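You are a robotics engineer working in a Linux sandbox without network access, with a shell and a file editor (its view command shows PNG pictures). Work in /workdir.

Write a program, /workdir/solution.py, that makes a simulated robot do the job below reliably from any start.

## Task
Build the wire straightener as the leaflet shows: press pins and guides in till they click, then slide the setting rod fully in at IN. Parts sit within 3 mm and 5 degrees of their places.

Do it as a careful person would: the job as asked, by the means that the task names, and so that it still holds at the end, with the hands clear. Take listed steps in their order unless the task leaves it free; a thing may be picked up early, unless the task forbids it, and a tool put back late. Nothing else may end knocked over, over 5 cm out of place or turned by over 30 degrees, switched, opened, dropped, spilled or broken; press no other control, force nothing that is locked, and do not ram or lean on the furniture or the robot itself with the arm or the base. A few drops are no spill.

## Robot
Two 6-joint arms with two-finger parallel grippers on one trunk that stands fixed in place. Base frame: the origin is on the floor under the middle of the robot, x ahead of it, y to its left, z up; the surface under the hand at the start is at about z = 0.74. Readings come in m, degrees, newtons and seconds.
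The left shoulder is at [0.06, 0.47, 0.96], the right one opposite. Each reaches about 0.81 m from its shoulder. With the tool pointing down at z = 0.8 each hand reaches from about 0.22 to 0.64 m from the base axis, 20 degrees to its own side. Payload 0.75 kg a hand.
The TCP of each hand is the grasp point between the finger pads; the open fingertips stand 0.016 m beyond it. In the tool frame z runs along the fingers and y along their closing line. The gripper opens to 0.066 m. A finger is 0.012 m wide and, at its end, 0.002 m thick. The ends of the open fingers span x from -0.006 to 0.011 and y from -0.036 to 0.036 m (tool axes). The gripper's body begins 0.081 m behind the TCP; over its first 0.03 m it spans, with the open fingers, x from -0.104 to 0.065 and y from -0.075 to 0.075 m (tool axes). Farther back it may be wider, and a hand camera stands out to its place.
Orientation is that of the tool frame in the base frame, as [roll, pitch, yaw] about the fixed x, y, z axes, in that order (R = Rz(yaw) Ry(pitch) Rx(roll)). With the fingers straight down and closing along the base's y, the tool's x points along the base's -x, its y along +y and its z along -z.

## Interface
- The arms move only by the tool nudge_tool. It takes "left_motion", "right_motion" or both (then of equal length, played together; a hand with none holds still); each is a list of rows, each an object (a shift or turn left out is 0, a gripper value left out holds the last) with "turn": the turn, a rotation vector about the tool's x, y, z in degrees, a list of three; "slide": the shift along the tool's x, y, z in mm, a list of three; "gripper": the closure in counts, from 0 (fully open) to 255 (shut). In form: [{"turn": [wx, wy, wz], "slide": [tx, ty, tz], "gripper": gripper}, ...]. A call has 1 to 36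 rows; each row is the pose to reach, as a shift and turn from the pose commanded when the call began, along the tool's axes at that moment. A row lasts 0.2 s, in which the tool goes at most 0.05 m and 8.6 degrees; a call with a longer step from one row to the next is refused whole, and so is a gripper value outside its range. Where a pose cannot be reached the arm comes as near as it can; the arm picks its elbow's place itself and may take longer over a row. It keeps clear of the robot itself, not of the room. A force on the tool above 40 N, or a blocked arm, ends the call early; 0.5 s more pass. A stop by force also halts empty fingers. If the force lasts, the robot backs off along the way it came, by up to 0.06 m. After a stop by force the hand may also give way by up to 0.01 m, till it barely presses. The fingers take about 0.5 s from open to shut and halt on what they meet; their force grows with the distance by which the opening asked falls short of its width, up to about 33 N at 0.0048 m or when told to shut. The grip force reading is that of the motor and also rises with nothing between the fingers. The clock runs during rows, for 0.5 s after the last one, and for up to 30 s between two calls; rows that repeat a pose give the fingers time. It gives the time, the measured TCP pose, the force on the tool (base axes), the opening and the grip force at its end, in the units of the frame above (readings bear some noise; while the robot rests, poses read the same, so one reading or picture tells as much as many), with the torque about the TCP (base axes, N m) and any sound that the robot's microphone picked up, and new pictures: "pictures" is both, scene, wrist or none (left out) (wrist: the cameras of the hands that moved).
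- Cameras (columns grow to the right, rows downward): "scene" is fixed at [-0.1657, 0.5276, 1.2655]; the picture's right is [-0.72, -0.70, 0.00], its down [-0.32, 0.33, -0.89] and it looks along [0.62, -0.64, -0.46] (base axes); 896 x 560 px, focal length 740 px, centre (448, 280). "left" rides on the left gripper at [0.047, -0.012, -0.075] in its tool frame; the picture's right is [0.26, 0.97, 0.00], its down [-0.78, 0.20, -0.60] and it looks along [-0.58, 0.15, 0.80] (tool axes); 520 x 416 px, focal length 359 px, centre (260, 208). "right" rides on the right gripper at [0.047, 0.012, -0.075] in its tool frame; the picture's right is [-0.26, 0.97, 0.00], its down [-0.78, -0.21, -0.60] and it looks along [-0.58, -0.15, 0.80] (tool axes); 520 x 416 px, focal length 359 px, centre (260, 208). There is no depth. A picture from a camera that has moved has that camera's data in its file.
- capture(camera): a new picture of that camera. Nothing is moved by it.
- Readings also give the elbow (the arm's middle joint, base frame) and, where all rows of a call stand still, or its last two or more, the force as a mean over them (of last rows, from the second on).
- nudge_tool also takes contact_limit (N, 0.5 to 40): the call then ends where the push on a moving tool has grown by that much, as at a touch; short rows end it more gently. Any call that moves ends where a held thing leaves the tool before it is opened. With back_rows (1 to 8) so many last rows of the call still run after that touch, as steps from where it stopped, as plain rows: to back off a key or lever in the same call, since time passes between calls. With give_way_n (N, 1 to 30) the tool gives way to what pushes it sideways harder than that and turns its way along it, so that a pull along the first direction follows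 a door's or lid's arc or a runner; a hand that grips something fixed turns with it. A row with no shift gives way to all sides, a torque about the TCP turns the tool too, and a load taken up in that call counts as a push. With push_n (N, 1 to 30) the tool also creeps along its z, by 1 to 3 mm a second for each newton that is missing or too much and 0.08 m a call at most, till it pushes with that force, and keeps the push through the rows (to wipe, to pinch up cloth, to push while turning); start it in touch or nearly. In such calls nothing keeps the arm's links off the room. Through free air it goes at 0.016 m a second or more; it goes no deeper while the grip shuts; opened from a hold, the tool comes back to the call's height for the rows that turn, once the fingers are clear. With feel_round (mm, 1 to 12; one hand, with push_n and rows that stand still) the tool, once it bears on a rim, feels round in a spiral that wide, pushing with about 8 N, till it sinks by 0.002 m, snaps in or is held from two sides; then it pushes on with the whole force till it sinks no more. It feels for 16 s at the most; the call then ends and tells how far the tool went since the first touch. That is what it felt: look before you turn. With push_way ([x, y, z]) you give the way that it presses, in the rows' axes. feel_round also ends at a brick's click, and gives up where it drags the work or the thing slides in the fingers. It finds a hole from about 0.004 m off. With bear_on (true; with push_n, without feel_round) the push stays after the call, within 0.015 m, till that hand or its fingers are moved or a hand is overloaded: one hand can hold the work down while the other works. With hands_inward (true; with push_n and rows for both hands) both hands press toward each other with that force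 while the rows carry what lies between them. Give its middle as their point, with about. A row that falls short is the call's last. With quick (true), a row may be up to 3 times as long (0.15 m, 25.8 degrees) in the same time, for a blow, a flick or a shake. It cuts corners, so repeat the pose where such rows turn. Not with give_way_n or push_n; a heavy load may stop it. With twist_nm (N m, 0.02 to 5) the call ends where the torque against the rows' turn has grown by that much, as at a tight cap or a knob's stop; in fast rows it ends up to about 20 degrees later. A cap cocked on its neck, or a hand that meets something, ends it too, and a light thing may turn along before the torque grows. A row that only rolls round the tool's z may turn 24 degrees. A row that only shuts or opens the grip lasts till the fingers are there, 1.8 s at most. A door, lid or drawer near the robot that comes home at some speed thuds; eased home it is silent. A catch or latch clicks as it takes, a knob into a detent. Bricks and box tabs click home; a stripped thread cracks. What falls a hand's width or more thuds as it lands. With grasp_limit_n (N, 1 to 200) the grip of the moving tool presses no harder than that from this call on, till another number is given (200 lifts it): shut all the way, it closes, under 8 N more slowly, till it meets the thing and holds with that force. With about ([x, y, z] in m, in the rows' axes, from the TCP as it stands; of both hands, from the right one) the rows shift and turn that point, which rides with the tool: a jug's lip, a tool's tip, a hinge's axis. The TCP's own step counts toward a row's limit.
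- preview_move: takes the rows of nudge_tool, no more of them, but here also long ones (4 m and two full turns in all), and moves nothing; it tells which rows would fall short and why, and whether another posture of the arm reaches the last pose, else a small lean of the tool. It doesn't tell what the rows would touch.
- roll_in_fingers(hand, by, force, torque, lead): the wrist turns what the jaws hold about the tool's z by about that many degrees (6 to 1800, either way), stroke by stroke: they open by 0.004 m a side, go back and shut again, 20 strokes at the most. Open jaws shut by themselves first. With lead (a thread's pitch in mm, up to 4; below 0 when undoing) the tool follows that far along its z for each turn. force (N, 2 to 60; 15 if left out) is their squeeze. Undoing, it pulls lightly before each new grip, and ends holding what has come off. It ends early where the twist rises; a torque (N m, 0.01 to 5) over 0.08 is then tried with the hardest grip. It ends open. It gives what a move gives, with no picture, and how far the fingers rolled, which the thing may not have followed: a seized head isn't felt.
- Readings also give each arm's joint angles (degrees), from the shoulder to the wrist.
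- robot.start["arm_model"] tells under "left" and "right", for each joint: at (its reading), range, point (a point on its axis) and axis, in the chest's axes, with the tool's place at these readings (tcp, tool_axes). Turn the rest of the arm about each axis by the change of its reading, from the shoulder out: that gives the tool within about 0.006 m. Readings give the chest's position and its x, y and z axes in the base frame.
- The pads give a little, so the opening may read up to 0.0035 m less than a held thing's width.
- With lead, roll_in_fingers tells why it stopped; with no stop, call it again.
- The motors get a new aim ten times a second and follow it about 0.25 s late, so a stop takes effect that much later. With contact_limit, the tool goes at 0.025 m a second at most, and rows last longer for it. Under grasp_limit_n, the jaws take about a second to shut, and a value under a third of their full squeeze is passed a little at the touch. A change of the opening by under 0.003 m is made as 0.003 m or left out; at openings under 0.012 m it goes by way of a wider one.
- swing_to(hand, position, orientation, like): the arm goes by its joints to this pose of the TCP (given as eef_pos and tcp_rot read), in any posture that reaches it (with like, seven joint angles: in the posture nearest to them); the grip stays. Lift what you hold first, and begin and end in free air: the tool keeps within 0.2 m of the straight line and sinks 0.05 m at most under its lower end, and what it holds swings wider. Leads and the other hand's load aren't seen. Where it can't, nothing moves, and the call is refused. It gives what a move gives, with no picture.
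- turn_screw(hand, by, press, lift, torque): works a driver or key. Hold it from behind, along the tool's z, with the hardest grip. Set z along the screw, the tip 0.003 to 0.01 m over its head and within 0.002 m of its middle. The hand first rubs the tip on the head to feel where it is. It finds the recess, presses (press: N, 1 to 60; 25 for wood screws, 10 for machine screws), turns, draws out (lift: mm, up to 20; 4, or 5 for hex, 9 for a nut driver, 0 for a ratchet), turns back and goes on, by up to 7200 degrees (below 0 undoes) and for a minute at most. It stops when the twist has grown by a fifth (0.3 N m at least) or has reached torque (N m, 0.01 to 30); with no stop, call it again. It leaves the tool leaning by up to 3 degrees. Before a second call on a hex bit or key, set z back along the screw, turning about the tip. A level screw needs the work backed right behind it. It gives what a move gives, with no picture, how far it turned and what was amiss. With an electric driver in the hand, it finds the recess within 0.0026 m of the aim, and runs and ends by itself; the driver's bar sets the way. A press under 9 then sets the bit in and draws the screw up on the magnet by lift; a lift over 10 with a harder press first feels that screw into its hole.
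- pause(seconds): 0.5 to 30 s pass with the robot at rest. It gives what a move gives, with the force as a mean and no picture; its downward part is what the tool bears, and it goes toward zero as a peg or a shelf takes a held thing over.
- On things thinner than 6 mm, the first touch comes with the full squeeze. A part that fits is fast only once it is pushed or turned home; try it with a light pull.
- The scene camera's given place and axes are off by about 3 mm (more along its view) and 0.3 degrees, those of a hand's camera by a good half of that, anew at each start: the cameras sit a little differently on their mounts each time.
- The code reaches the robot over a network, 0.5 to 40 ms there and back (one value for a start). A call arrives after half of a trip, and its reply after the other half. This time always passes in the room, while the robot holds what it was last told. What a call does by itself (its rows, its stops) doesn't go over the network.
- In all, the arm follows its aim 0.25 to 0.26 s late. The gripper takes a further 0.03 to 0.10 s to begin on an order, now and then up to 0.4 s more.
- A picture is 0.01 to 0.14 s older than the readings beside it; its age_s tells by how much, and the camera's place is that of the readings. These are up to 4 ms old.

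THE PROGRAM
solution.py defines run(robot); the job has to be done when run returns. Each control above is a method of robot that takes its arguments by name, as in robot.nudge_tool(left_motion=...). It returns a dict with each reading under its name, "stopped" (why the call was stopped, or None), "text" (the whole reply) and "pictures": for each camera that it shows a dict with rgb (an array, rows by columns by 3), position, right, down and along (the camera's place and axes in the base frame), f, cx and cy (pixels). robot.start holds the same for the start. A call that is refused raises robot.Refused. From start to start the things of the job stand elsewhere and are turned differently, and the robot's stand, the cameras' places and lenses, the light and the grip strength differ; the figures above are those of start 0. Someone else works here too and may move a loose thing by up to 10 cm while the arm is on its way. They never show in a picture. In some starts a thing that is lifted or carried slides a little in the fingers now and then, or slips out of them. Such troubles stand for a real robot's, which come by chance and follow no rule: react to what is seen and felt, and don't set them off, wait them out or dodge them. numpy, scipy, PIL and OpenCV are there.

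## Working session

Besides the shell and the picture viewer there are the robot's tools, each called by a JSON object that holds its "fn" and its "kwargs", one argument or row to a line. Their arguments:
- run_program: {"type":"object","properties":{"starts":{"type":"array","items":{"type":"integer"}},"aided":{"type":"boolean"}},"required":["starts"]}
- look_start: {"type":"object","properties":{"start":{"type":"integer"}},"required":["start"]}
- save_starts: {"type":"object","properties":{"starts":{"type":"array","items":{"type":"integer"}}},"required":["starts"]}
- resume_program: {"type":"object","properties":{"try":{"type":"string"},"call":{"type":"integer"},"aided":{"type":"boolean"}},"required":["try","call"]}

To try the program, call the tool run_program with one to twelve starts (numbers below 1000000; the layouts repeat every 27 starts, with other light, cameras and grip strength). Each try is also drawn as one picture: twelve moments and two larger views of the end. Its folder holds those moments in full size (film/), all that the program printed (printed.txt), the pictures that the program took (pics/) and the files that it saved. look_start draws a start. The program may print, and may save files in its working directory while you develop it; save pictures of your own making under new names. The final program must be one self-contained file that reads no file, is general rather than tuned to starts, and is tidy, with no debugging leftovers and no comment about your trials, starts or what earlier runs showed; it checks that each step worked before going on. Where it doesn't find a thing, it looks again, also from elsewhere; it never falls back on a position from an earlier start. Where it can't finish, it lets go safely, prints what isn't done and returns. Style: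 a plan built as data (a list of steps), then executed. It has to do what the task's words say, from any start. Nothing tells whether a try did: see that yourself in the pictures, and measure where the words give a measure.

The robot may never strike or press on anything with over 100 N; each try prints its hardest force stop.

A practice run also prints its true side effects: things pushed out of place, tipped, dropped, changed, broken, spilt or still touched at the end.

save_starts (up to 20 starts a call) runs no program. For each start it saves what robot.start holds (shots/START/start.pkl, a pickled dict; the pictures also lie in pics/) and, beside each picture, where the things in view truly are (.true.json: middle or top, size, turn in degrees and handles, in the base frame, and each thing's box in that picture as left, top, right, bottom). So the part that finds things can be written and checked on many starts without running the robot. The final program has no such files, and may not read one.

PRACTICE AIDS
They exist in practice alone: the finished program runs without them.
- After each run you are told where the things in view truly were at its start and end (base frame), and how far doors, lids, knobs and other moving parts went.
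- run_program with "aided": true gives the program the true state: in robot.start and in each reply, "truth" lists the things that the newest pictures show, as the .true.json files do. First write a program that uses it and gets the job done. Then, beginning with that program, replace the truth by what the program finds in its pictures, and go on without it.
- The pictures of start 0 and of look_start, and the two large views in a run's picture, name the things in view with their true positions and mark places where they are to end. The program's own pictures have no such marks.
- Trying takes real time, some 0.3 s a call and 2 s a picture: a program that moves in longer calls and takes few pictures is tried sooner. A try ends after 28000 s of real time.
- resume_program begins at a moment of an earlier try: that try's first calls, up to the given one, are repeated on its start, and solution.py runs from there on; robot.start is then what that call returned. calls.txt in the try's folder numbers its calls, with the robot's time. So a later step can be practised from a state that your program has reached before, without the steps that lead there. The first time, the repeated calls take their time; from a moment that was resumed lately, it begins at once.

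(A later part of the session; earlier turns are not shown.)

View /workdir/dbg/a.png

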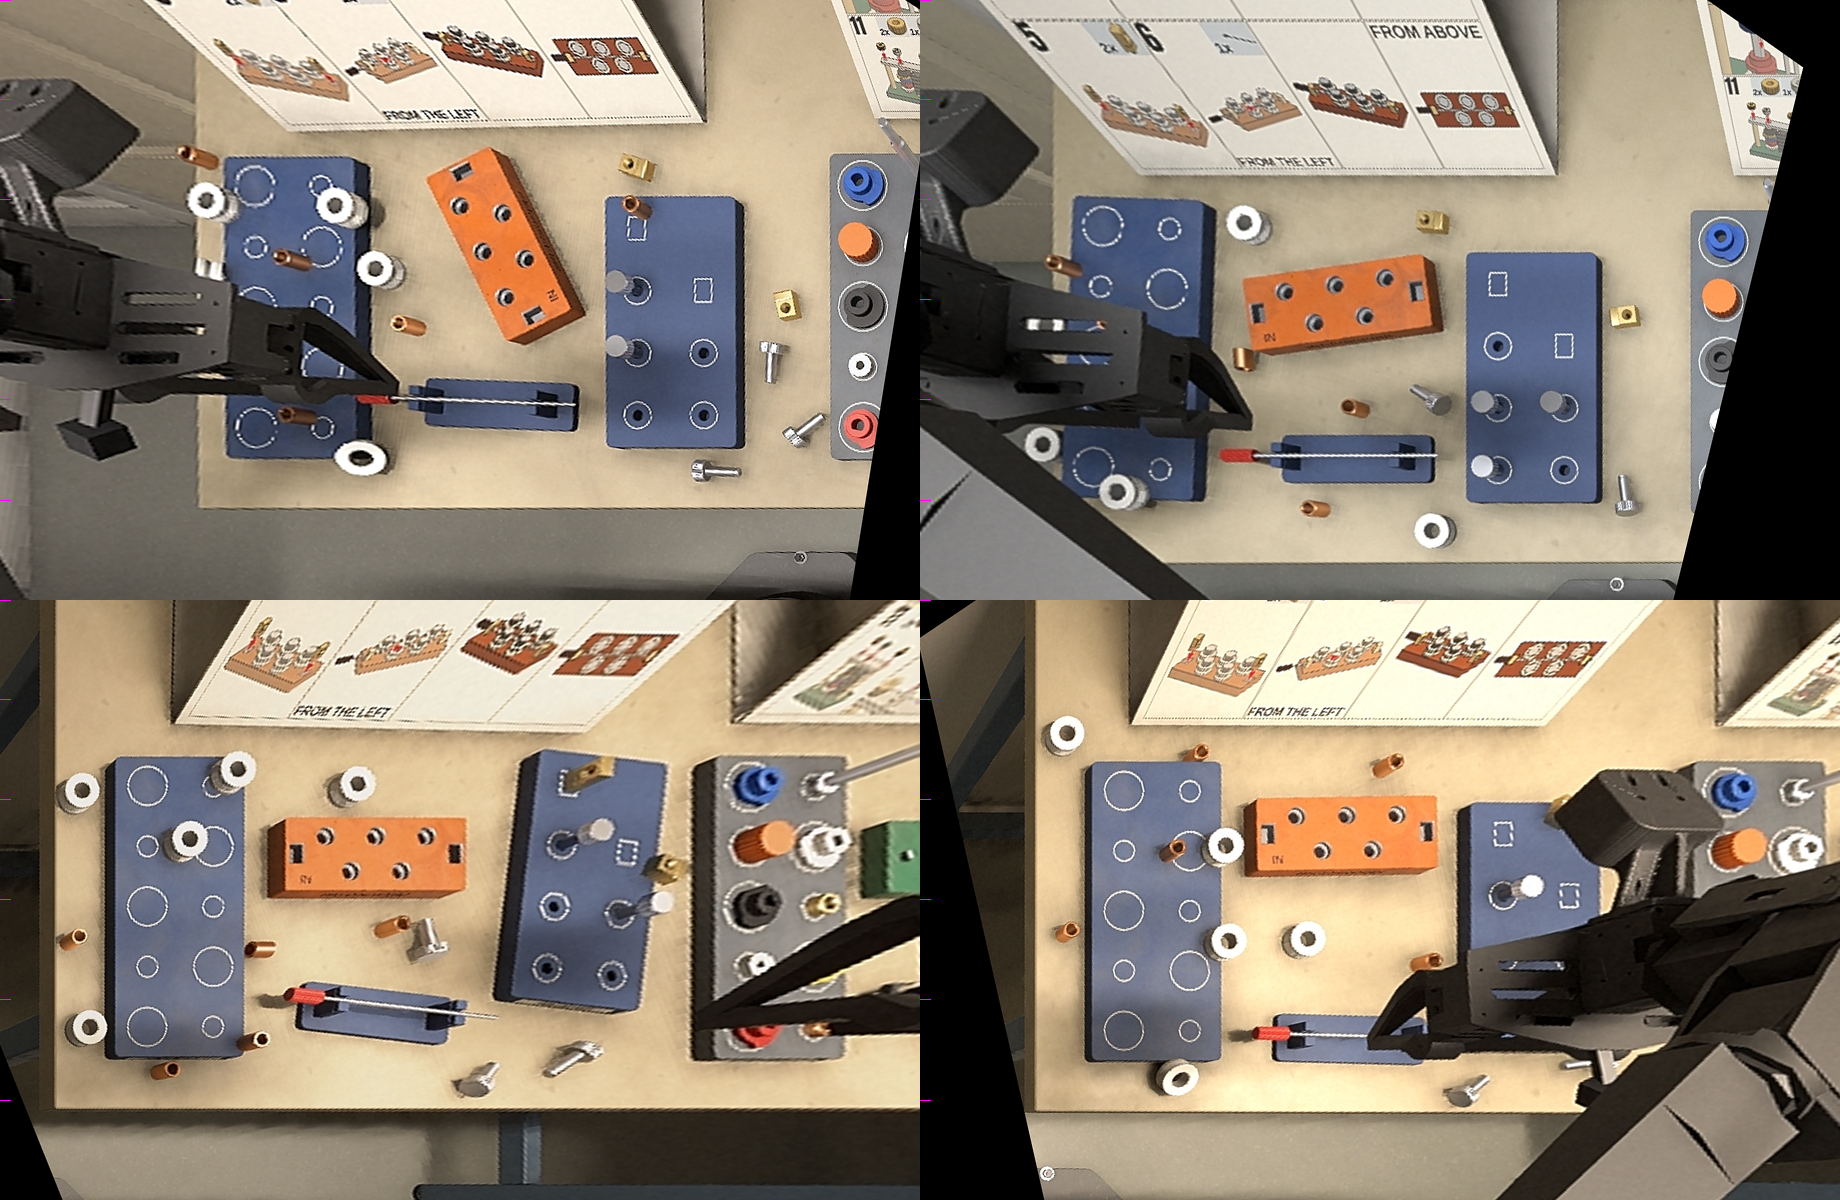

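{"fn": "run_program", "kwargs": {
  "starts": [6,9,14,21],
  "aided": true
}}

```text
start 6: the program ran to its end; ended at 75 s after 52 calls; force stops 0; side effects: none; picture: runs/005_start6/film.png
truly, at the start (base frame, m): orange straightener bed middle [0.54, 0.045, 0.751], turned -90.0 degrees; long bronze bush middle [0.412, 0.329, 0.75], turned -137.0 degrees; white grooved roller middle [0.56, 0.244, 0.763], turned -8.0 degrees; long bronze bush middle [0.481, 0.105, 0.75], turned -25.0 degrees; white grooved roller middle [0.63, 0.12, 0.747], turned 105.0 degrees; long bronze bush middle [0.428, 0.142, 0.75], turned -141.0 degrees; white grooved roller middle [0.634, 0.206, 0.763], turned -149.0 degrees; long bronze bush middle [0.542, 0.33, 0.748], turned 9.0 degrees; white grooved roller middle [0.503, 0.181, 0.763], turned 115.0 degrees; long bronze bush middle [0.349, 0.33, 0.75], turned -172.0 degrees; white grooved roller middle [0.634, 0.326, 0.747], turned 19.0 degrees; red-handled setting rod middle [0.394, 0.043, 0.77], turned 180.0 degrees; steel axle pin middle [0.317, -0.011, 0.749], turned 28.0 degrees; steel axle pin middle [0.336, -0.14, 0.749], turned -83.0 degrees; steel axle pin middle [0.483, -0.135, 0.764], turned 43.0 degrees; steel axle pin middle [0.471, -0.2, 0.764], turned -85.0 degrees
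truly, at the end (base frame, m): orange straightener bed middle [0.54, 0.045, 0.751], turned -90.0 degrees; long bronze bush middle [0.412, 0.329, 0.75], turned -137.0 degrees; white grooved roller middle [0.56, 0.244, 0.763], turned -8.0 degrees; long bronze bush middle [0.481, 0.105, 0.75], turned -25.0 degrees; white grooved roller middle [0.63, 0.12, 0.747], turned 105.0 degrees; long bronze bush middle [0.428, 0.142, 0.75], turned -141.0 degrees; white grooved roller middle [0.634, 0.206, 0.763], turned -149.0 degrees; long bronze bush middle [0.542, 0.33, 0.748], turned 9.0 degrees; white grooved roller middle [0.503, 0.181, 0.763], turned 115.0 degrees; long bronze bush middle [0.349, 0.33, 0.75], turned -172.0 degrees; white grooved roller middle [0.634, 0.326, 0.747], turned 19.0 degrees; red-handled setting rod middle [0.394, 0.043, 0.77], turned 180.0 degrees; steel axle pin middle [0.317, -0.011, 0.749], turned 28.0 degrees; steel axle pin middle [0.336, -0.14, 0.749], turned -83.0 degrees; steel axle pin middle [0.483, -0.135, 0.764], turned 43.0 degrees; steel axle pin middle [0.471, -0.2, 0.764], turned -85.0 degrees
6, 0.6] 31.5 2.87 2.43
left 7 err [-1.7  0.5  1.6] [-0.1 -0.1  0.1] None [-6.3, 5.1, -0.4] 34.4 1.75 1.87
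right 7 err [ 0.  -0.3 -3.9] [-0.4  0.6 -0.2] None [6.5, 5.8, -2.7] 34.4 1.75 1.87
left 4 err [-1.2  0.4  0.4] [ 0.3 -0.  -0.5] None [-5.7, 4.5, -1.5] 36.6 1.42 2.35
right 4 err [-1.8 -0.2  0.8] [ 0.6  0.2 -0.1] None [-8.6, -4.6, 0.3] 36.6 1.42 2.35
left 7 err [-2.2 -1.   1.5] [0.  0.2 0.4] None [-7.2, 5.5, 1.1] 39.6 2.02 1.82
right 7 err [-1.3  1.5  1.8] [ 0.4 -0.  -0. ] None [-6.3, -5.2, -0.3] 39.6 2.02 1.82
left 3 err [ 0.4 -0.7 -5.2] [ 0.2  0.7 -0. ] None [7.0, -5.6, -2.2] 41.5 1.31 1.82
right 3 err [-2.   1.   0.3] [ 0.5  0.5 -0.4] None [-12.5, -8.6, -0.4] 41.5 1.31 1.83
left 11 err [ 1.6 -0.1 -3.4] [0.6 0.4 0. ] None [5.4, -4.6, -2.5] 45.0 2.86 1.95
right 11 err [-1.1  0.2 -5.8] [-0.4  0.7 -0. ] None [4.8, 6.8, -3.3] 45.0 2.86 1.95
left 18 err [-0.8  0.6  1.1] [-0.1 -0.  -0.1] None [-3.2, 2.3, -0.1] 50.1 3.55 3.49
right 18 err [-2.6  1.8  2. ] [ 0.6  0.1 -0.1] None [-6.2, -4.8, 0.0] 50.1 3.55 3.49
left 9 err [-0.2  0.9  1.4] [-0.2 -0.  -0. ] None [-6.8, 5.4, 0.8] 53.3 2.22 1.76
right 9 err [-1.4  2.  -6.1] [-0.3  1.3  0.3] None [7.1, 5.8, -1.4] 53.3 2.22 1.76
left 4 err [ 1.4  0.1 -4.2] [0.3 0.9 0.2] None [6.8, -5.0, -1.7] 55.4 1.27 1.7
right 4 err [-2.6 -0.4  2. ] [ 0.3  0.3 -0.1] None [-3.7, -3.7, 1.8] 55.4 1.27 1.7
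left 4 err [-2.1  0.5  1. ] [-0.3 -0.1  0.3] None [-6.8, 3.9, 1.0] 57.5 1.61 1.9
right 4 err [-1.9  0.7  1.3] [0.2 0.3 0.1] None [-6.1, -4.9, 0.0] 57.5 1.61 1.9
left 12 err [ 0.9  0.5 -6.5] [0.1 1.  0.4] None [7.2, -4.8, -1.4] 61.2 2.56 2.46
right 12 err [-1.1  2.7  3.5] [ 0.6  0.3 -0.2] None [-0.1, 0.1, 2.7] 61.2 2.56 2.47
left 7 err [-1.3  0.1  0.6] [-0.1  0.3 -0.2] None [-9.6, 3.5, 0.0] 63.9 1.97 1.77
right 7 err [-3.   2.4 -0.4] [ 0.4  0.5 -0.2] None [-9.5, -5.1, -0.3] 63.9 1.97 1.77
left 6 err [-0.1 -0.4 -9.8] [0.5 1.4 0.3] None [11.5, -6.6, -0.3] 66.6 2.05 2.78
right 6 err [-0.9  2.4  1.8] [0.3 0.3 0.2] None [-9.8, -10.6, -1.4] 66.6 2.05 2.78
left 4 err [ 0.4  0.1 -6.9] [0.3 1.  0.2] None [8.0, -5.0, -1.0] 68.7 1.5 1.91
right 4 err [ -1.9  -1.2 -11.7] [-0.3  1.4  0.1] None [12.5, 8.6, -1.5] 68.7 1.5 1.91
left 8 err [ 1.2 -0.2 -1.9] [ 0.4  0.2 -0. ] None [6.2, -5.1, -3.6] 71.6 2.2 3.86
right 8 err [-0.9  0.  -0.8] [ 0.5  0.5 -0.1] None [-11.0, -7.9, -0.7] 71.6 2.2 3.86
left 8 err [-0.2 -2.9 -3. ] [0.4 0.3 0. ] None [5.5, -3.6, -4.4] 74.6 1.9 1.78
right 8 err [ 0.1 -0.9 -5.2] [-0.3  0.8  0.1] None [4.8, 5.9, -2.4] 74.6 1.9 1.78

start 9: the program ran to its end; ended at 88 s after 54 calls; force stops 0; side effects: none; picture: runs/005_start9/film.png
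truly, at the start (base frame, m): orange straightener bed middle [0.54, -0.005, 0.751], turned -90.0 degrees; long bronze bush middle [0.535, 0.283, 0.75], turned 180.0 degrees; white grooved roller middle [0.617, 0.102, 0.747], turned 92.0 degrees; long bronze bush middle [0.318, -0.042, 0.75], turned -128.0 degrees; white grooved roller middle [0.339, 0.281, 0.747], turned 104.0 degrees; long bronze bush middle [0.469, 0.147, 0.766], turned 156.0 degrees; white grooved roller middle [0.343, 0.193, 0.763], turned 18.0 degrees; long bronze bush middle [0.634, -0.063, 0.75], turned 172.0 degrees; white grooved roller middle [0.634, 0.281, 0.747], turned 75.0 degrees; long bronze bush middle [0.511, -0.12, 0.75], turned -12.0 degrees; white grooved roller middle [0.332, 0.092, 0.747], turned -176.0 degrees; red-handled setting rod middle [0.394, -0.007, 0.77], turned 180.0 degrees; steel axle pin middle [0.322, -0.176, 0.749], turned 92.0 degrees; steel axle pin middle [0.404, -0.303, 0.749], turned 46.0 degrees; steel axle pin middle [0.463, -0.12, 0.749], turned -10.0 degrees; steel axle pin middle [0.444, -0.228, 0.764], turned -75.0 degrees
truly, at the end (base frame, m): orange straightener bed middle [0.54, -0.005, 0.751], turned -90.0 degrees; long bronze bush middle [0.535, 0.283, 0.75], turned 180.0 degrees; long bronze bush middle [0.318, -0.042, 0.75], turned -128.0 degrees; long bronze bush middle [0.469, 0.147, 0.766], turned 156.0 degrees; white grooved roller middle [0.343, 0.193, 0.763], turned 18.0 degrees; long bronze bush middle [0.634, -0.063, 0.75], turned 172.0 degrees; long bronze bush middle [0.511, -0.12, 0.75], turned -12.0 degrees; white grooved roller middle [0.332, 0.092, 0.747], turned -176.0 degrees; red-handled setting rod middle [0.394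, -0.007, 0.77], turned 180.0 degrees; steel axle pin middle [0.322, -0.176, 0.749], turned 92.0 degrees; steel axle pin middle [0.404, -0.303, 0.749], turned 46.0 degrees; steel axle pin middle [0.463, -0.12, 0.749], turned -10.0 degrees; steel axle pin middle [0.444, -0.228, 0.764], turned -75.0 degrees; steel axle pin middle [0.506, -0.162, 0.764], turned -120.0 degrees; brass wire guide middle [0.496, -0.256, 0.762], turned -147.0 degrees; brass wire guide middle [0.616, -0.15, 0.749], turned 27.0 degrees
2 2.04 2.22
left 5 err [ 1.1 -1.   2.7] [-0.3 -0.2 -0.2] None [-5.3, 6.7, 0.0] 35.5 1.53 1.72
right 5 err [-0.6  1.  -8.3] [-0.3  0.7  0.3] None [8.5, 5.8, -2.0] 35.5 1.53 1.72
left 6 err [-0.3 -2.7 -6.3] [0.4 0.9 0.2] None [6.7, -6.5, -1.2] 37.9 1.8 1.72
right 6 err [ 0.7 -0.6 -5.1] [-0.2  0.7  0.1] None [5.5, 4.1, -2.9] 37.9 1.8 1.73
left 6 err [-1.3 -0.8  1. ] [-0.4  0.1 -0.7] None [-5.4, 3.1, 0.7] 40.4 2.04 1.8
right 6 err [-1.4  1.4  2.9] [ 0.4  0.1 -0.3] None [-7.0, -4.7, 0.3] 40.4 2.04 1.8
left 10 err [ 0.1 -1.1  3. ] [-0.2 -0.   0.1] None [-9.1, 6.8, 0.7] 43.8 2.54 2.42
right 10 err [-0.  -0.7 -8. ] [-0.4  0.6  0.2] None [7.6, 7.1, -2.9] 43.8 2.54 2.42
left 10 err [ 1.2 -0.3 -1.6] [ 0.2  0.6 -0.3] None [4.6, -5.2, -1.7] 47.1 2.13 1.75
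right 10 err [-3.3  1.   2.2] [ 0.2  0.2 -0.1] None [-5.8, -4.3, -0.1] 47.1 2.13 1.75
left 11 err [-0.9 -3.2  2. ] [-0.3 -0.1  0.2] None [-4.5, 3.2, 0.6] 50.6 2.54 3.11
right 11 err [-0.2  1.2 -3.4] [-0.3  0.7  0. ] None [6.4, 4.9, -2.5] 50.6 2.54 3.12
left 7 err [-2.3 -2.2  1.5] [-0.4  0.3 -0.4] None [-5.6, 3.5, 0.4] 53.3 2.23 1.75
right 7 err [-4.6  1.8  2.5] [0.2 0.7 0.1] None [-6.3, -2.5, 0.1] 53.3 2.23 1.75
left 3 err [ 0.1 -1.1 -5.7] [0.5 0.5 0.2] None [5.5, -5.0, -3.6] 55.2 1.35 1.64
right 3 err [ 0.3 -0.6 -8.3] [-0.1  0.9 -0.3] None [7.5, 2.9, -3.1] 55.2 1.35 1.65
left 4 err [-0.5 -0.4  1.9] [-0.5  0.1  0.3] None [-7.3, 4.5, 0.1] 57.2 1.37 2.36
right 4 err [ 0.7  0.4 -4.5] [ 0.2  0.6 -0.3] None [4.8, 3.7, -3.5] 57.2 1.37 2.36
left 5 err [-0.2 -0.5 -7.7] [ 0.3  1.2 -0.2] None [7.2, -5.1, -2.8] 59.5 1.41 1.76
right 5 err [-1.6 -1.3  1.1] [ 0.3  0.1 -0.3] None [-7.0, -5.2, -0.2] 59.5 1.41 1.76
left 7 err [-0.5 -2.8  1.5] [-0.1  0.2  0. ] None [-0.5, -0.9, 1.7] 62.3 1.75 2.42
right 7 err [-0.6  2.8  1.3] [ 0.5  0.  -0.2] None [-3.1, -1.1, 2.1] 62.3 1.75 2.42
left 6 err [-0.6 -1.1  0.9] [-0.3  0.1  0.1] None [-7.8, 6.0, 0.1] 64.8 2.12 2.17
right 6 err [ -2.8   1.5 -11.7] [-0.4  1.4  0.3] None [10.4, 5.2, -2.5] 64.8 2.12 2.17
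left 42 err [-1.2 -1.5 -8.6] [ 0.2  0.9 -0.4] None [8.0, -3.4, -3.2] 75.2 2.24 1.87
right 42 err [-0.4  1.7 -5.1] [0.2 0.7 0.1] None [5.9, 1.9, -3.2] 75.2 2.24 1.87
left 40 err [-0.3  0.5  1.5] [-0.4  0.4  0.2] None [-5.7, 5.2, -0.4] 85.2 1.85 2.44
right 40 err [-1.9  2.7  0.1] [0.4 0.1 0. ] None [-11.7, -4.6, 0.5] 85.2 1.85 2.44
left 5 err [ 0.8 -0.2 -5. ] [0.5 0.5 0.2] None [5.7, -5.0, -2.0] 87.5 1.92 1.84
right 5 err [ -2.3   2.  -12.3] [-0.4  1.3 -0.1] None [10.7, 8.4, -3.3] 87.5 1.92 1.84

start 14: the program ran to its end; ended at 82 s after 53 calls; force stops 0; side effects: none; picture: runs/005_start14/film.png
truly, at the start (base frame, m): orange straightener bed middle [0.566, -0.001, 0.751], turned -89.0 degrees; long bronze bush middle [0.44, -0.09, 0.75], turned -2.0 degrees; white grooved roller middle [0.55, 0.125, 0.763], turned -3.0 degrees; long bronze bush middle [0.47, 0.272, 0.75], turned 60.0 degrees; white grooved roller middle [0.463, 0.032, 0.747], turned -145.0 degrees; long bronze bush middle [0.639, -0.052, 0.75], turned -37.0 degrees; white grooved roller middle [0.669, 0.274, 0.747], turned -132.0 degrees; long bronze bush middle [0.546, 0.175, 0.766], turned 6.0 degrees; white grooved roller middle [0.456, 0.122, 0.763], turned 58.0 degrees; long bronze bush middle [0.648, 0.142, 0.75], turned 66.0 degrees; white grooved roller middle [0.324, 0.164, 0.755], turned -1.0 degrees; red-handled setting rod middle [0.363, -0.008, 0.77], turned 179.0 degrees; steel axle pin middle [0.313, -0.138, 0.749], turned -57.0 degrees; steel axle pin middle [0.339, -0.253, 0.749], turned 96.0 degrees; steel axle pin middle [0.444, -0.162, 0.764], turned 53.0 degrees; steel axle pin middle [0.433, -0.302, 0.749], turned -10.0 degrees
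truly, at the end (base frame, m): orange straightener bed middle [0.566, -0.001, 0.751], turned -89.0 degrees; long bronze bush middle [0.44, -0.09, 0.75], turned -2.0 degrees; white grooved roller middle [0.55, 0.125, 0.763], turned -3.0 degrees; long bronze bush middle [0.47, 0.272, 0.75], turned 60.0 degrees; white grooved roller middle [0.463, 0.032, 0.747], turned -145.0 degrees; long bronze bush middle [0.639, -0.052, 0.75], turned -37.0 degrees; white grooved roller middle [0.669, 0.274, 0.747], turned -132.0 degrees; long bronze bush middle [0.546, 0.175, 0.766], turned 6.0 degrees; white grooved roller middle [0.456, 0.122, 0.763], turned 58.0 degrees; long bronze bush middle [0.648, 0.142, 0.75], turned 66.0 degrees; white grooved roller middle [0.324, 0.164, 0.755], turned -1.0 degrees; red-handled setting rod middle [0.363, -0.008, 0.77], turned 179.0 degrees; steel axle pin middle [0.313, -0.138, 0.749], turned -57.0 degrees; steel axle pin middle [0.339, -0.253, 0.749], turned 96.0 degrees; steel axle pin middle [0.444, -0.162, 0.764], turned 53.0 degrees; steel axle pin middle [0.433, -0.302, 0.749], turned -10.0 degrees
0, 0.3] 29.3 1.36 1.88
left 8 err [-1.  -0.5  2.4] [-0.2 -0.  -0.2] None [-7.1, 5.9, 0.0] 32.2 2.44 2.46
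right 8 err [-0.8  1.7 -5.3] [-0.1  0.8 -0.2] None [7.0, 4.1, -2.8] 32.2 2.44 2.47
left 3 err [-1.3 -2.3  1.7] [-0.3  0.2  0. ] None [1.7, -2.1, 1.7] 34.3 1.47 1.92
right 3 err [-0.7  0.1  2.3] [0.3 0.2 0.2] None [-7.7, -4.6, -0.1] 34.3 1.47 1.92
left 7 err [-1.2  1.2 -6.4] [0.4 0.5 0.2] None [6.2, -5.3, -2.3] 37.0 1.98 1.94
right 7 err [-0.6  1.5 -7. ] [-0.3  0.8  0. ] None [8.0, 4.9, -2.5] 37.0 1.98 1.94
left 4 err [-0.7 -0.4 -3.4] [ 0.3  0.6 -0.3] None [5.1, -4.1, -2.0] 39.2 1.58 1.78
right 4 err [-1.3  2.1  1.3] [ 0.4 -0.   0.1] None [-8.6, -5.3, -0.8] 39.2 1.58 1.78
left 8 err [-1.3  0.7  1.3] [-0.3 -0.1 -0.4] None [-6.8, 4.7, -1.0] 42.1 2.07 1.92
right 8 err [ 0.2  0.2 -8. ] [-0.6  0.7 -0.1] None [8.1, 6.3, -1.8] 42.1 2.07 1.92
left 10 err [-0.9 -1.9  1. ] [-0.6  0.1  0.2] None [-12.1, 5.6, -0.4] 45.5 2.99 3.15
right 10 err [-3.1  1.6  0.6] [ 0.2  0.2 -0.3] None [-10.0, -5.2, 0.9] 45.5 2.99 3.15
left 4 err [-2.1 -0.9 -9.5] [0.3 1.2 0.2] None [8.0, -5.3, -2.3] 47.7 1.8 1.86
right 4 err [ 0.6  1.3 -5.4] [-0.1  0.6 -0.2] None [7.1, 4.1, -2.5] 47.7 1.8 1.86
left 3 err [-1.   0.4 -4.8] [0.1 0.9 0.2] None [6.7, -4.3, -2.7] 49.6 1.02 1.73
right 3 err [ 0.5 -0.7  1.7] [ 0.2 -0.1  0.4] None [-5.5, -5.1, 1.1] 49.6 1.02 1.74
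left 3 err [-3.2  1.3  1.7] [-0.4  0.   0.1] None [-6.2, 3.8, 0.4] 51.6 1.07 2.16
right 3 err [ 0.2 -0.3  1.6] [ 0.3  0.2 -0.3] None [-7.1, -4.7, -0.5] 51.6 1.07 2.16
left 11 err [-2.9  0.3  1. ] [-0.1  0.7  0. ] None [-7.1, 3.7, 1.3] 55.1 2.52 1.9
right 11 err [-0.6  3.4  5.1] [ 0.4 -0.1 -0.2] None [2.7, 0.8, 2.4] 55.1 2.52 1.9
left 4 err [-1.8 -2.4 -7.7] [0.2 0.9 0. ] None [6.1, -5.1, -2.0] 57.4 1.52 2.43
right 4 err [-1.  -0.3  0.6] [0.3 0.2 0. ] None [-8.1, -4.7, 0.8] 57.4 1.52 2.43
left 4 err [-1.4 -0.1 -5.7] [ 0.   0.8 -0. ] None [6.5, -4.4, -2.6] 59.7 1.51 1.77
right 4 err [ 0.4  1.4 -0.1] [ 0.5  0.4 -0.3] None [2.4, 1.5, 0.9] 59.7 1.51 1.77
left 36 err [-2.  -1.3  0.8] [-0.4  0.1 -0.5] None [-6.0, 4.3, 0.5] 68.5 6.66 2.22
right 36 err [ 1.  -0.8 -9. ] [-0.3  1.  -0.2] None [7.1, 5.1, -2.5] 68.5 6.66 2.22
left 42 err [-1.  -0.1  1.3] [-0.2  0.2  0.2] None [-8.6, 6.2, -0.5] 78.9 2.4 2.73
right 42 err [ 1.1 -0.7  1.6] [-0.  -0.2 -0.4] None [-7.9, -6.1, -0.1] 78.9 2.4 2.73
left 7 err [-0.5 -0.4 -8.1] [0.2 1.1 0. ] None [7.8, -5.2, -1.8] 81.7 1.73 1.82
right 7 err [-1.2  1.7 -8.5] [-0.5  0.7 -0.2] None [8.6, 4.8, -1.9] 81.7 1.73 1.82

start 21: the program ran to its end; ended at 87 s after 53 calls; force stops 0; side effects: none; picture: runs/005_start21/film.png
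truly, at the start (base frame, m): orange straightener bed middle [0.498, -0.006, 0.751], turned -82.0 degrees; long bronze bush middle [0.395, -0.016, 0.75], turned -27.0 degrees; white grooved roller middle [0.58, 0.092, 0.747], turned -179.0 degrees; long bronze bush middle [0.473, 0.207, 0.766], turned 35.0 degrees; white grooved roller middle [0.272, -0.095, 0.747], turned 31.0 degrees; long bronze bush middle [0.294, 0.024, 0.75], turned 68.0 degrees; white grooved roller middle [0.358, 0.292, 0.747], turned -44.0 degrees; long bronze bush middle [0.531, 0.258, 0.766], turned 168.0 degrees; white grooved roller middle [0.309, 0.201, 0.763], turned 87.0 degrees; long bronze bush middle [0.445, 0.098, 0.748], turned -86.0 degrees; white grooved roller middle [0.477, 0.289, 0.747], turned 65.0 degrees; red-handled setting rod middle [0.344, -0.007, 0.77], turned -180.0 degrees; steel axle pin middle [0.332, -0.162, 0.764], turned 158.0 degrees; steel axle pin middle [0.309, -0.286, 0.749], turned 11.0 degrees; steel axle pin middle [0.394, -0.162, 0.764], turned 53.0 degrees; steel axle pin middle [0.394, -0.228, 0.764], turned -75.0 degrees
truly, at the end (base frame, m): orange straightener bed middle [0.498, -0.006, 0.751], turned -82.0 degrees; long bronze bush middle [0.395, -0.016, 0.75], turned -27.0 degrees; white grooved roller middle [0.58, 0.092, 0.747], turned -179.0 degrees; long bronze bush middle [0.473, 0.207, 0.766], turned 35.0 degrees; white grooved roller middle [0.272, -0.095, 0.747], turned 31.0 degrees; long bronze bush middle [0.294, 0.024, 0.75], turned 68.0 degrees; white grooved roller middle [0.358, 0.292, 0.747], turned -44.0 degrees; long bronze bush middle [0.531, 0.258, 0.766], turned 168.0 degrees; white grooved roller middle [0.309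, 0.201, 0.763], turned 87.0 degrees; long bronze bush middle [0.445, 0.098, 0.748], turned -86.0 degrees; white grooved roller middle [0.477, 0.289, 0.747], turned 65.0 degrees; red-handled setting rod middle [0.344, -0.007, 0.77], turned -180.0 degrees; steel axle pin middle [0.332, -0.162, 0.764], turned 158.0 degrees; steel axle pin middle [0.309, -0.286, 0.749], turned 11.0 degrees; steel axle pin middle [0.394, -0.162, 0.764], turned 53.0 degrees; steel axle pin middle [0.394, -0.228, 0.764], turned -75.0 degrees
eft 5 err [-0.2  0.1 -3.8] [ 0.3  0.4 -0.2] None [5.8, -4.4, -2.2] 34.2 1.61 1.71
right 5 err [-0.6  1.6 -3.8] [-0.3  0.4  0.6] None [6.1, 3.9, -2.6] 34.2 1.61 1.71
left 4 err [-2.3  0.4  1.7] [-0.5  0.1  0. ] None [-4.8, 4.2, 0.6] 36.2 1.56 1.73
right 4 err [-0.8  0.2  0.6] [ 0.2  0.3 -0.2] None [-6.6, -5.7, 0.0] 36.2 1.56 1.73
left 10 err [ 0.1 -0.5 -3.9] [0.6 0.5 0.2] None [5.1, -4.4, -2.1] 39.6 2.62 1.63
right 10 err [ -4.7   0.2 -13.9] [-0.5  1.7  0. ] None [0.3, 0.5, -4.2] 39.6 2.62 1.63
left 3 err [-1.6  1.1  1.8] [-0.2 -0.2  0.1] None [-5.5, 5.8, 0.4] 41.5 1.66 2.23
right 3 err [-1.3  2.3 -6.5] [-0.1  1.1  0.2] None [6.9, 3.0, -3.4] 41.5 1.66 2.23
left 8 err [-1.8 -1.6  1.2] [-0.2  0.2  0.3] None [-7.4, 4.2, 0.5] 44.5 1.93 1.93
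right 8 err [ 1.3  1.5 -3.7] [ 0.4  0.3 -0.1] None [6.2, 3.9, -3.1] 44.5 1.93 1.93
left 13 err [-1.9 -2.   0.6] [-0.1  0.2  0.1] None [-11.5, 5.5, 0.1] 48.5 3.41 3.29
right 13 err [1.1 3.9 4.3] [ 0.5 -0.4  0.2] None [-1.3, 0.2, 1.4] 48.5 3.41 3.29
left 8 err [ -0.5  -0.  -10.1] [ 0.1  1.2 -0.1] None [10.1, -6.0, -1.6] 51.6 1.95 1.8
right 8 err [0.2 0.6 0. ] [ 0.4  0.5 -0.1] None [-12.3, -8.1, -1.6] 51.6 1.95 1.8
left 9 err [-0.6 -1.1 -5.9] [ 0.   0.5 -0.2] None [7.7, -6.1, -0.2] 54.7 2.07 2.41
right 9 err [-0.5  0.4 -8.9] [-0.1  1.   0.1] None [8.5, 5.2, -2.7] 54.7 2.07 2.41
left 12 err [-1.4 -2.  -8.7] [ 0.4  1.1 -0. ] None [9.0, -4.9, -2.1] 58.5 3.04 1.93
right 12 err [ -1.9   3.1 -10.1] [-0.   1.2  0.3] None [8.0, 3.9, -4.6] 58.5 3.04 1.94
left 5 err [-2.1 -1.   1.6] [-0.5  0.4  0.1] None [-7.3, 4.6, 0.4] 60.8 1.49 2.18
right 5 err [ -3.6  -1.7 -10.6] [-0.5  1.2  0. ] None [0.6, 0.6, -4.6] 60.8 1.49 2.18
left 41 err [-1.7 -2.  -8.4] [-0.   1.2 -0.3] None [7.7, -3.9, -2.8] 71.2 1.93 1.88
right 41 err [-0.3  0.1 -7.1] [-0.1  1.  -0.2] None [5.4, 3.3, -3.5] 71.2 1.93 1.88
left 36 err [-2.9  1.9 -9.2] [0.4 1.3 0.6] None [-0.7, 0.5, -4.2] 79.8 6.28 2.44
right 36 err [-2.6  3.1  0.5] [0.2 0.5 0.3] None [-8.3, -4.5, -0.4] 79.8 6.28 2.44
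left 6 err [-2.5  1.6  0.6] [-0.1  0.3  0.4] None [-5.7, 4.5, 1.6] 82.3 1.78 1.78
right 6 err [-0.7 -0.5 -9.7] [-0.8  1.2  0.2] None [7.8, 5.2, -3.2] 82.3 1.78 1.78
left 7 err [-0.9  0.9 -0.4] [-0.4  0.3 -0. ] None [-10.5, 4.3, -0.5] 85.0 2.3 3.04
right 7 err [-0.9  3.2  0.9] [ 0.5  0.  -0. ] None [-11.2, -6.4, -0.6] 85.0 2.3 3.04
left 4 err [-1.3 -0.5  0.3] [-0.2  0.3 -0. ] None [-11.1, 8.5, 0.0] 87.1 1.4 1.85
right 4 err [ -1.7   2.4 -12.8] [-0.2  1.5 -0. ] None [13.3, 7.5, -0.8] 87.1 1.4 1.85
```

```bash
cd /workdir; tail -30 dbg/load.txt | cut -d' ' -f1 | tr '\n' ' '; ls -ld --time-style=full-iso runs/*/log.pkl; cut -c1-200 runs/005*/printed.txt | head -60
```

```text
0.02 0.02 0.02 0.02 0.02 0.02 0.01 0.01 0.01 0.17 0.16 0.14 0.13 0.12 0.19 0.18 0.16 0.15 0.14 0.13 0.12 0.11 0.10 0.09 0.08 0.08 0.07 0.06 0.06 0.05 -rw-r--r-- 1 agent agent 42716127 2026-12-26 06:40:15.005814539 +0000 runs/005_start14/log.pkl
-rw-r--r-- 1 agent agent 42716114 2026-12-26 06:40:20.945814539 +0000 runs/005_start21/log.pkl
-rw-r--r-- 1 agent agent 42716230 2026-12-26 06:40:06.605814539 +0000 runs/005_start6/log.pkl
-rw-r--r-- 1 agent agent 42715903 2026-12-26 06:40:18.201814539 +0000 runs/005_start9/log.pkl
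left 7 err [ 1.6 -2.5  4. ] [-0.5 -0.5 -0. ] None [1.0, -0.6, 3.2] 2.8 2.02 3.05
right 7 err [0.9 2.3 5.3] [ 0.3 -0.5 -0.1] None [0.7, 1.8, 3.3] 2.8 2.02 3.05
left 8 err [-1.4 -2.5  1.4] [-0.2  0.2 -0.1] None [-1.7, 0.4, 1.0] 6.1 1.85 1.81
right 8 err [-0.8 -1.7  0.6] [-0.1  0.1 -0.3] None [-8.4, -5.7, 0.6] 6.1 1.85 1.81
left 10 err [ -0.3   0.9 -11.2] [0.5 1.2 0.2] None [9.2, -7.1, -0.9] 9.4 2.14 2.16
right 10 err [ 0.8  0.1 -7.3] [-0.5  0.9 -0. ] None [6.6, 6.4, -0.9] 9.4 2.14 2.16
left 3 err [-0.6 -0.9 -5.5] [ 0.4  0.9 -0.1] None [4.5, -6.2, -2.4] 11.6 1.29 1.9
right 3 err [-0.3 -1.7  2.1] [ 0.1 -0.2 -0.3] None [-9.1, -6.5, -0.5] 11.6 1.29 1.9
left 13 err [-1.7 -1.5  2.7] [-0.3  0.1 -0.1] None [-8.4, 6.4, 0.0] 15.7 2.98 2.21
right 13 err [-0.3  1.7  1.9] [ 0.2  0.3 -0.4] None [-10.9, -5.2, -1.8] 15.7 2.98 2.22
left 6 err [-1.1 -0.9  2.2] [0.2 0.1 0.2] None [-7.1, 4.8, 1.0] 18.2 1.47 1.69
right 6 err [-1.1 -1.5 -7.4] [-0.7  0.9  0.1] None [8.8, 6.5, -1.9] 18.2 1.47 1.69
left 5 err [ 0.2 -2.3 -3.9] [ 0.3  0.7 -0.1] None [6.3, -5.2, -1.7] 20.6 1.39 1.69
right 5 err [-1.4  1.5 -6.5] [-0.4  1.1  0.4] None [6.9, 5.9, -2.8] 20.6 1.39 1.69
left 4 err [-0.8 -0.3  2. ] [-0.4 -0.1 -0.2] None [-8.5, 4.9, -0.2] 22.7 1.32 1.89
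right 4 err [-0.5 -1.  -5.4] [-0.6  0.5 -0.1] None [5.1, 6.1, -1.4] 22.7 1.32 1.89
left 4 err [-1.6 -0.6 -8.9] [ 0.7  1.1 -0. ] None [6.9, -6.7, -2.7] 24.9 1.09 2.91
right 4 err [-2.3  0.3  0.8] [ 0.1  0.1 -0. ] None [-7.2, -4.5, 1.6] 24.9 1.09 2.91
left 4 err [-2.  -0.9  2.3] [-0.3  0.2 -0.2] None [-5.0, 6.1, -0.7] 27.2 1.29 1.79
right 4 err [-1.4 -2.4 -9.5] [-0.7  1.  -0.3] None [0.4, 0.2, -4.1] 27.2 1.29 1.79
left 4 err [-3.2 -1.9 -9.1] [0.4 1.1 0.2] None [7.8, -5.3, -3.0] 29.3 1.36 1.88
right 4 err [-1.4  0.2  2.2] [0.1 0.  0.1] None [-8.9, -7.0, 0.3] 29.3 1.36 1.88
left 8 err [-1.  -0.5  2.4] [-0.2 -0.  -0.2] None [-7.1, 5.9, 0.0] 32.2 2.44 2.46
right 8 err [-0.8  1.7 -5.3] [-0.1  0.8 -0.2] None [7.0, 4.1, -2.8] 32.2 2.44 2.47
left 3 err [-1.3 -2.3  1.7] [-0.3  0.2  0. ] None [1.7, -2.1, 1.7] 34.3 1.47 1.92
right 3 err [-0.7  0.1  2.3] [0.3 0.2 0.2] None [-7.7, -4.6, -0.1] 34.3 1.47 1.92
left 7 err [-1.2  1.2 -6.4] [0.4 0.5 0.2] None [6.2, -5.3, -2.3] 37.0 1.98 1.94
right 7 err [-0.6  1.5 -7. ] [-0.3  0.8  0. ] None [8.0, 4.9, -2.5] 37.0 1.98 1.94
left 4 err [-0.7 -0.4 -3.4] [ 0.3  0.6 -0.3] None [5.1, -4.1, -2.0] 39.2 1.58 1.78
right 4 err [-1.3  2.1  1.3] [ 0.4 -0.   0.1] None [-8.6, -5.3, -0.8] 39.2 1.58 1.78
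left 8 err [-1.3  0.7  1.3] [-0.3 -0.1 -0.4] None [-6.8, 4.7, -1.0] 42.1 2.07 1.92
right 8 err [ 0.2  0.2 -8. ] [-0.6  0.7 -0.1] None [8.1, 6.3, -1.8] 42.1 2.07 1.92
left 10 err [-0.9 -1.9  1. ] [-0.6  0.1  0.2] None [-12.1, 5.6, -0.4] 45.5 2.99 3.15
right 10 err [-3.1  1.6  0.6] [ 0.2  0.2 -0.3] None [-10.0, -5.2, 0.9] 45.5 2.99 3.15
left 4 err [-2.1 -0.9 -9.5] [0.3 1.2 0.2] None [8.0, -5.3, -2.3] 47.7 1.8 1.86
right 4 err [ 0.6  1.3 -5.4] [-0.1  0.6 -0.2] None [7.1, 4.1, -2.5] 47.7 1.8 1.86
left 3 err [-1.   0.4 -4.8] [0.1 0.9 0.2] None [6.7, -4.3, -2.7] 49.6 1.02 1.73
right 3 err [ 0.5 -0.7  1.7] [ 0.2 -0.1  0.4] None [-5.5, -5.1, 1.1] 49.6 1.02 1.74
left 3 err [-3.2  1.3  1.7] [-0.4  0.   0.1] None [-6.2, 3.8, 0.4] 51.6 1.07 2.16
right 3 err [ 0.2 -0.3  1.6] [ 0.3  0.2 -0.3] None [-7.1, -4.7, -0.5] 51.6 1.07 2.16
left 11 err [-2.9  0.3  1. ] [-0.1  0.7  0. ] None [-7.1, 3.7, 1.3] 55.1 2.52 1.9
right 11 err [-0.6  3.4  5.1] [ 0.4 -0.1 -0.2] None [2.7, 0.8, 2.4] 55.1 2.52 1.9
left 4 err [-1.8 -2.4 -7.7] [0.2 0.9 0. ] None [6.1, -5.1, -2.0] 57.4 1.52 2.43
right 4 err [-1.  -0.3  0.6] [0.3 0.2 0. ] None [-8.1, -4.7, 0.8] 57.4 1.52 2.43
left 4 err [-1.4 -0.1 -5.7] [ 0.   0.8 -0. ] None [6.5, -4.4, -2.6] 59.7 1.51 1.77
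right 4 err [ 0.4  1.4 -0.1] [ 0.5  0.4 -0.3] None [2.4, 1.5, 0.9] 59.7 1.51 1.77
left 36 err [-2.  -1.3  0.8] [-0.4  0.1 -0.5] None [-6.0, 4.3, 0.5] 68.5 6.66 2.22
right 36 err [ 1.  -0.8 -9. ] [-0.3  1.  -0.2] None [7.1, 5.1, -2.5] 68.5 6.66 2.22
left 42 err [-1.  -0.1  1.3] [-0.2  0.2  0.2] None [-8.6, 6.2, -0.5] 78.9 2.4 2.73
right 42 err [ 1.1 -0.7  1.6] [-0.  -0.2 -0.4] None [-7.9, -6.1, -0.1] 78.9 2.4 2.73
left 7 err [-0.5 -0.4 -8.1] [0.2 1.1 0. ] None [7.8, -5.2, -1.8] 81.7 1.73 1.82
right 7 err [-1.2  1.7 -8.5] [-0.5  0.7 -0.2] None [8.6, 4.8, -1.9] 81.7 1.73 1.82
left 10 err [ 0.7 -3.1  6.1] [-0.6 -0.5  0. ] None [-0.2, -1.8, 3.0] 3.4 2.76 2.94
right 10 err [1.2 2.4 4.8] [ 0.8 -0.5 -0.4] None [0.4, 1.3, 3.5] 3.4 2.76 2.94
left 8 err [-1.2  0.1  0.9] [-0.5  0.1  0.2] None [-6.3, 4.4, -0.6] 6.4 2.09 1.85
right 8 err [ 0.3 -0.2 -5.2] [-0.8  0.7  0.2] None [5.5, 5.2, -2.8] 6.4 2.09 1.85
left 7 err [ 1.   0.2 -4.5] [0.6 0.4 0.1] None [6.3, -5.9, -1.9] 9.1 1.96 1.58
right 7 err [-2.8  0.3  0.6] [ 0.1  0.5 -0. ] None [-6.7, -4.5, 1.5] 9.1 1.96 1.58
left 4 err [-2.5  0.2  1.2] [-0.2  0.1  0.1] None [-6.4, 4.0, -0.3] 11.3 1.44 1.65
right 4 err [-0.2  2.2 -6.9] [-0.3  0.8  0. ] None [6.7, 5.7, -3.9] 11.3 1.44 1.65
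```

```bash
cd /workdir; python3 -c "
import pickle,numpy as np,cv2
ims=[]
for s in (6,9,14,21):
    L=pickle.load(open(f'runs/005_start{s}/log.pkl','rb'))
    ims.append(np.hstack([L[k]['pictures'][h]['rgb'] for k,h in((3,'left'),(22,'left'),(5,'right'),(24,'right'))]))
cv2.imwrite('dbg/a.png',cv2.resize(np.vstack(ims)[...,::-1],None,fx=.9,fy=.9,interpolation=cv2.INTER_AREA))
"
```

```text
(no output)
```

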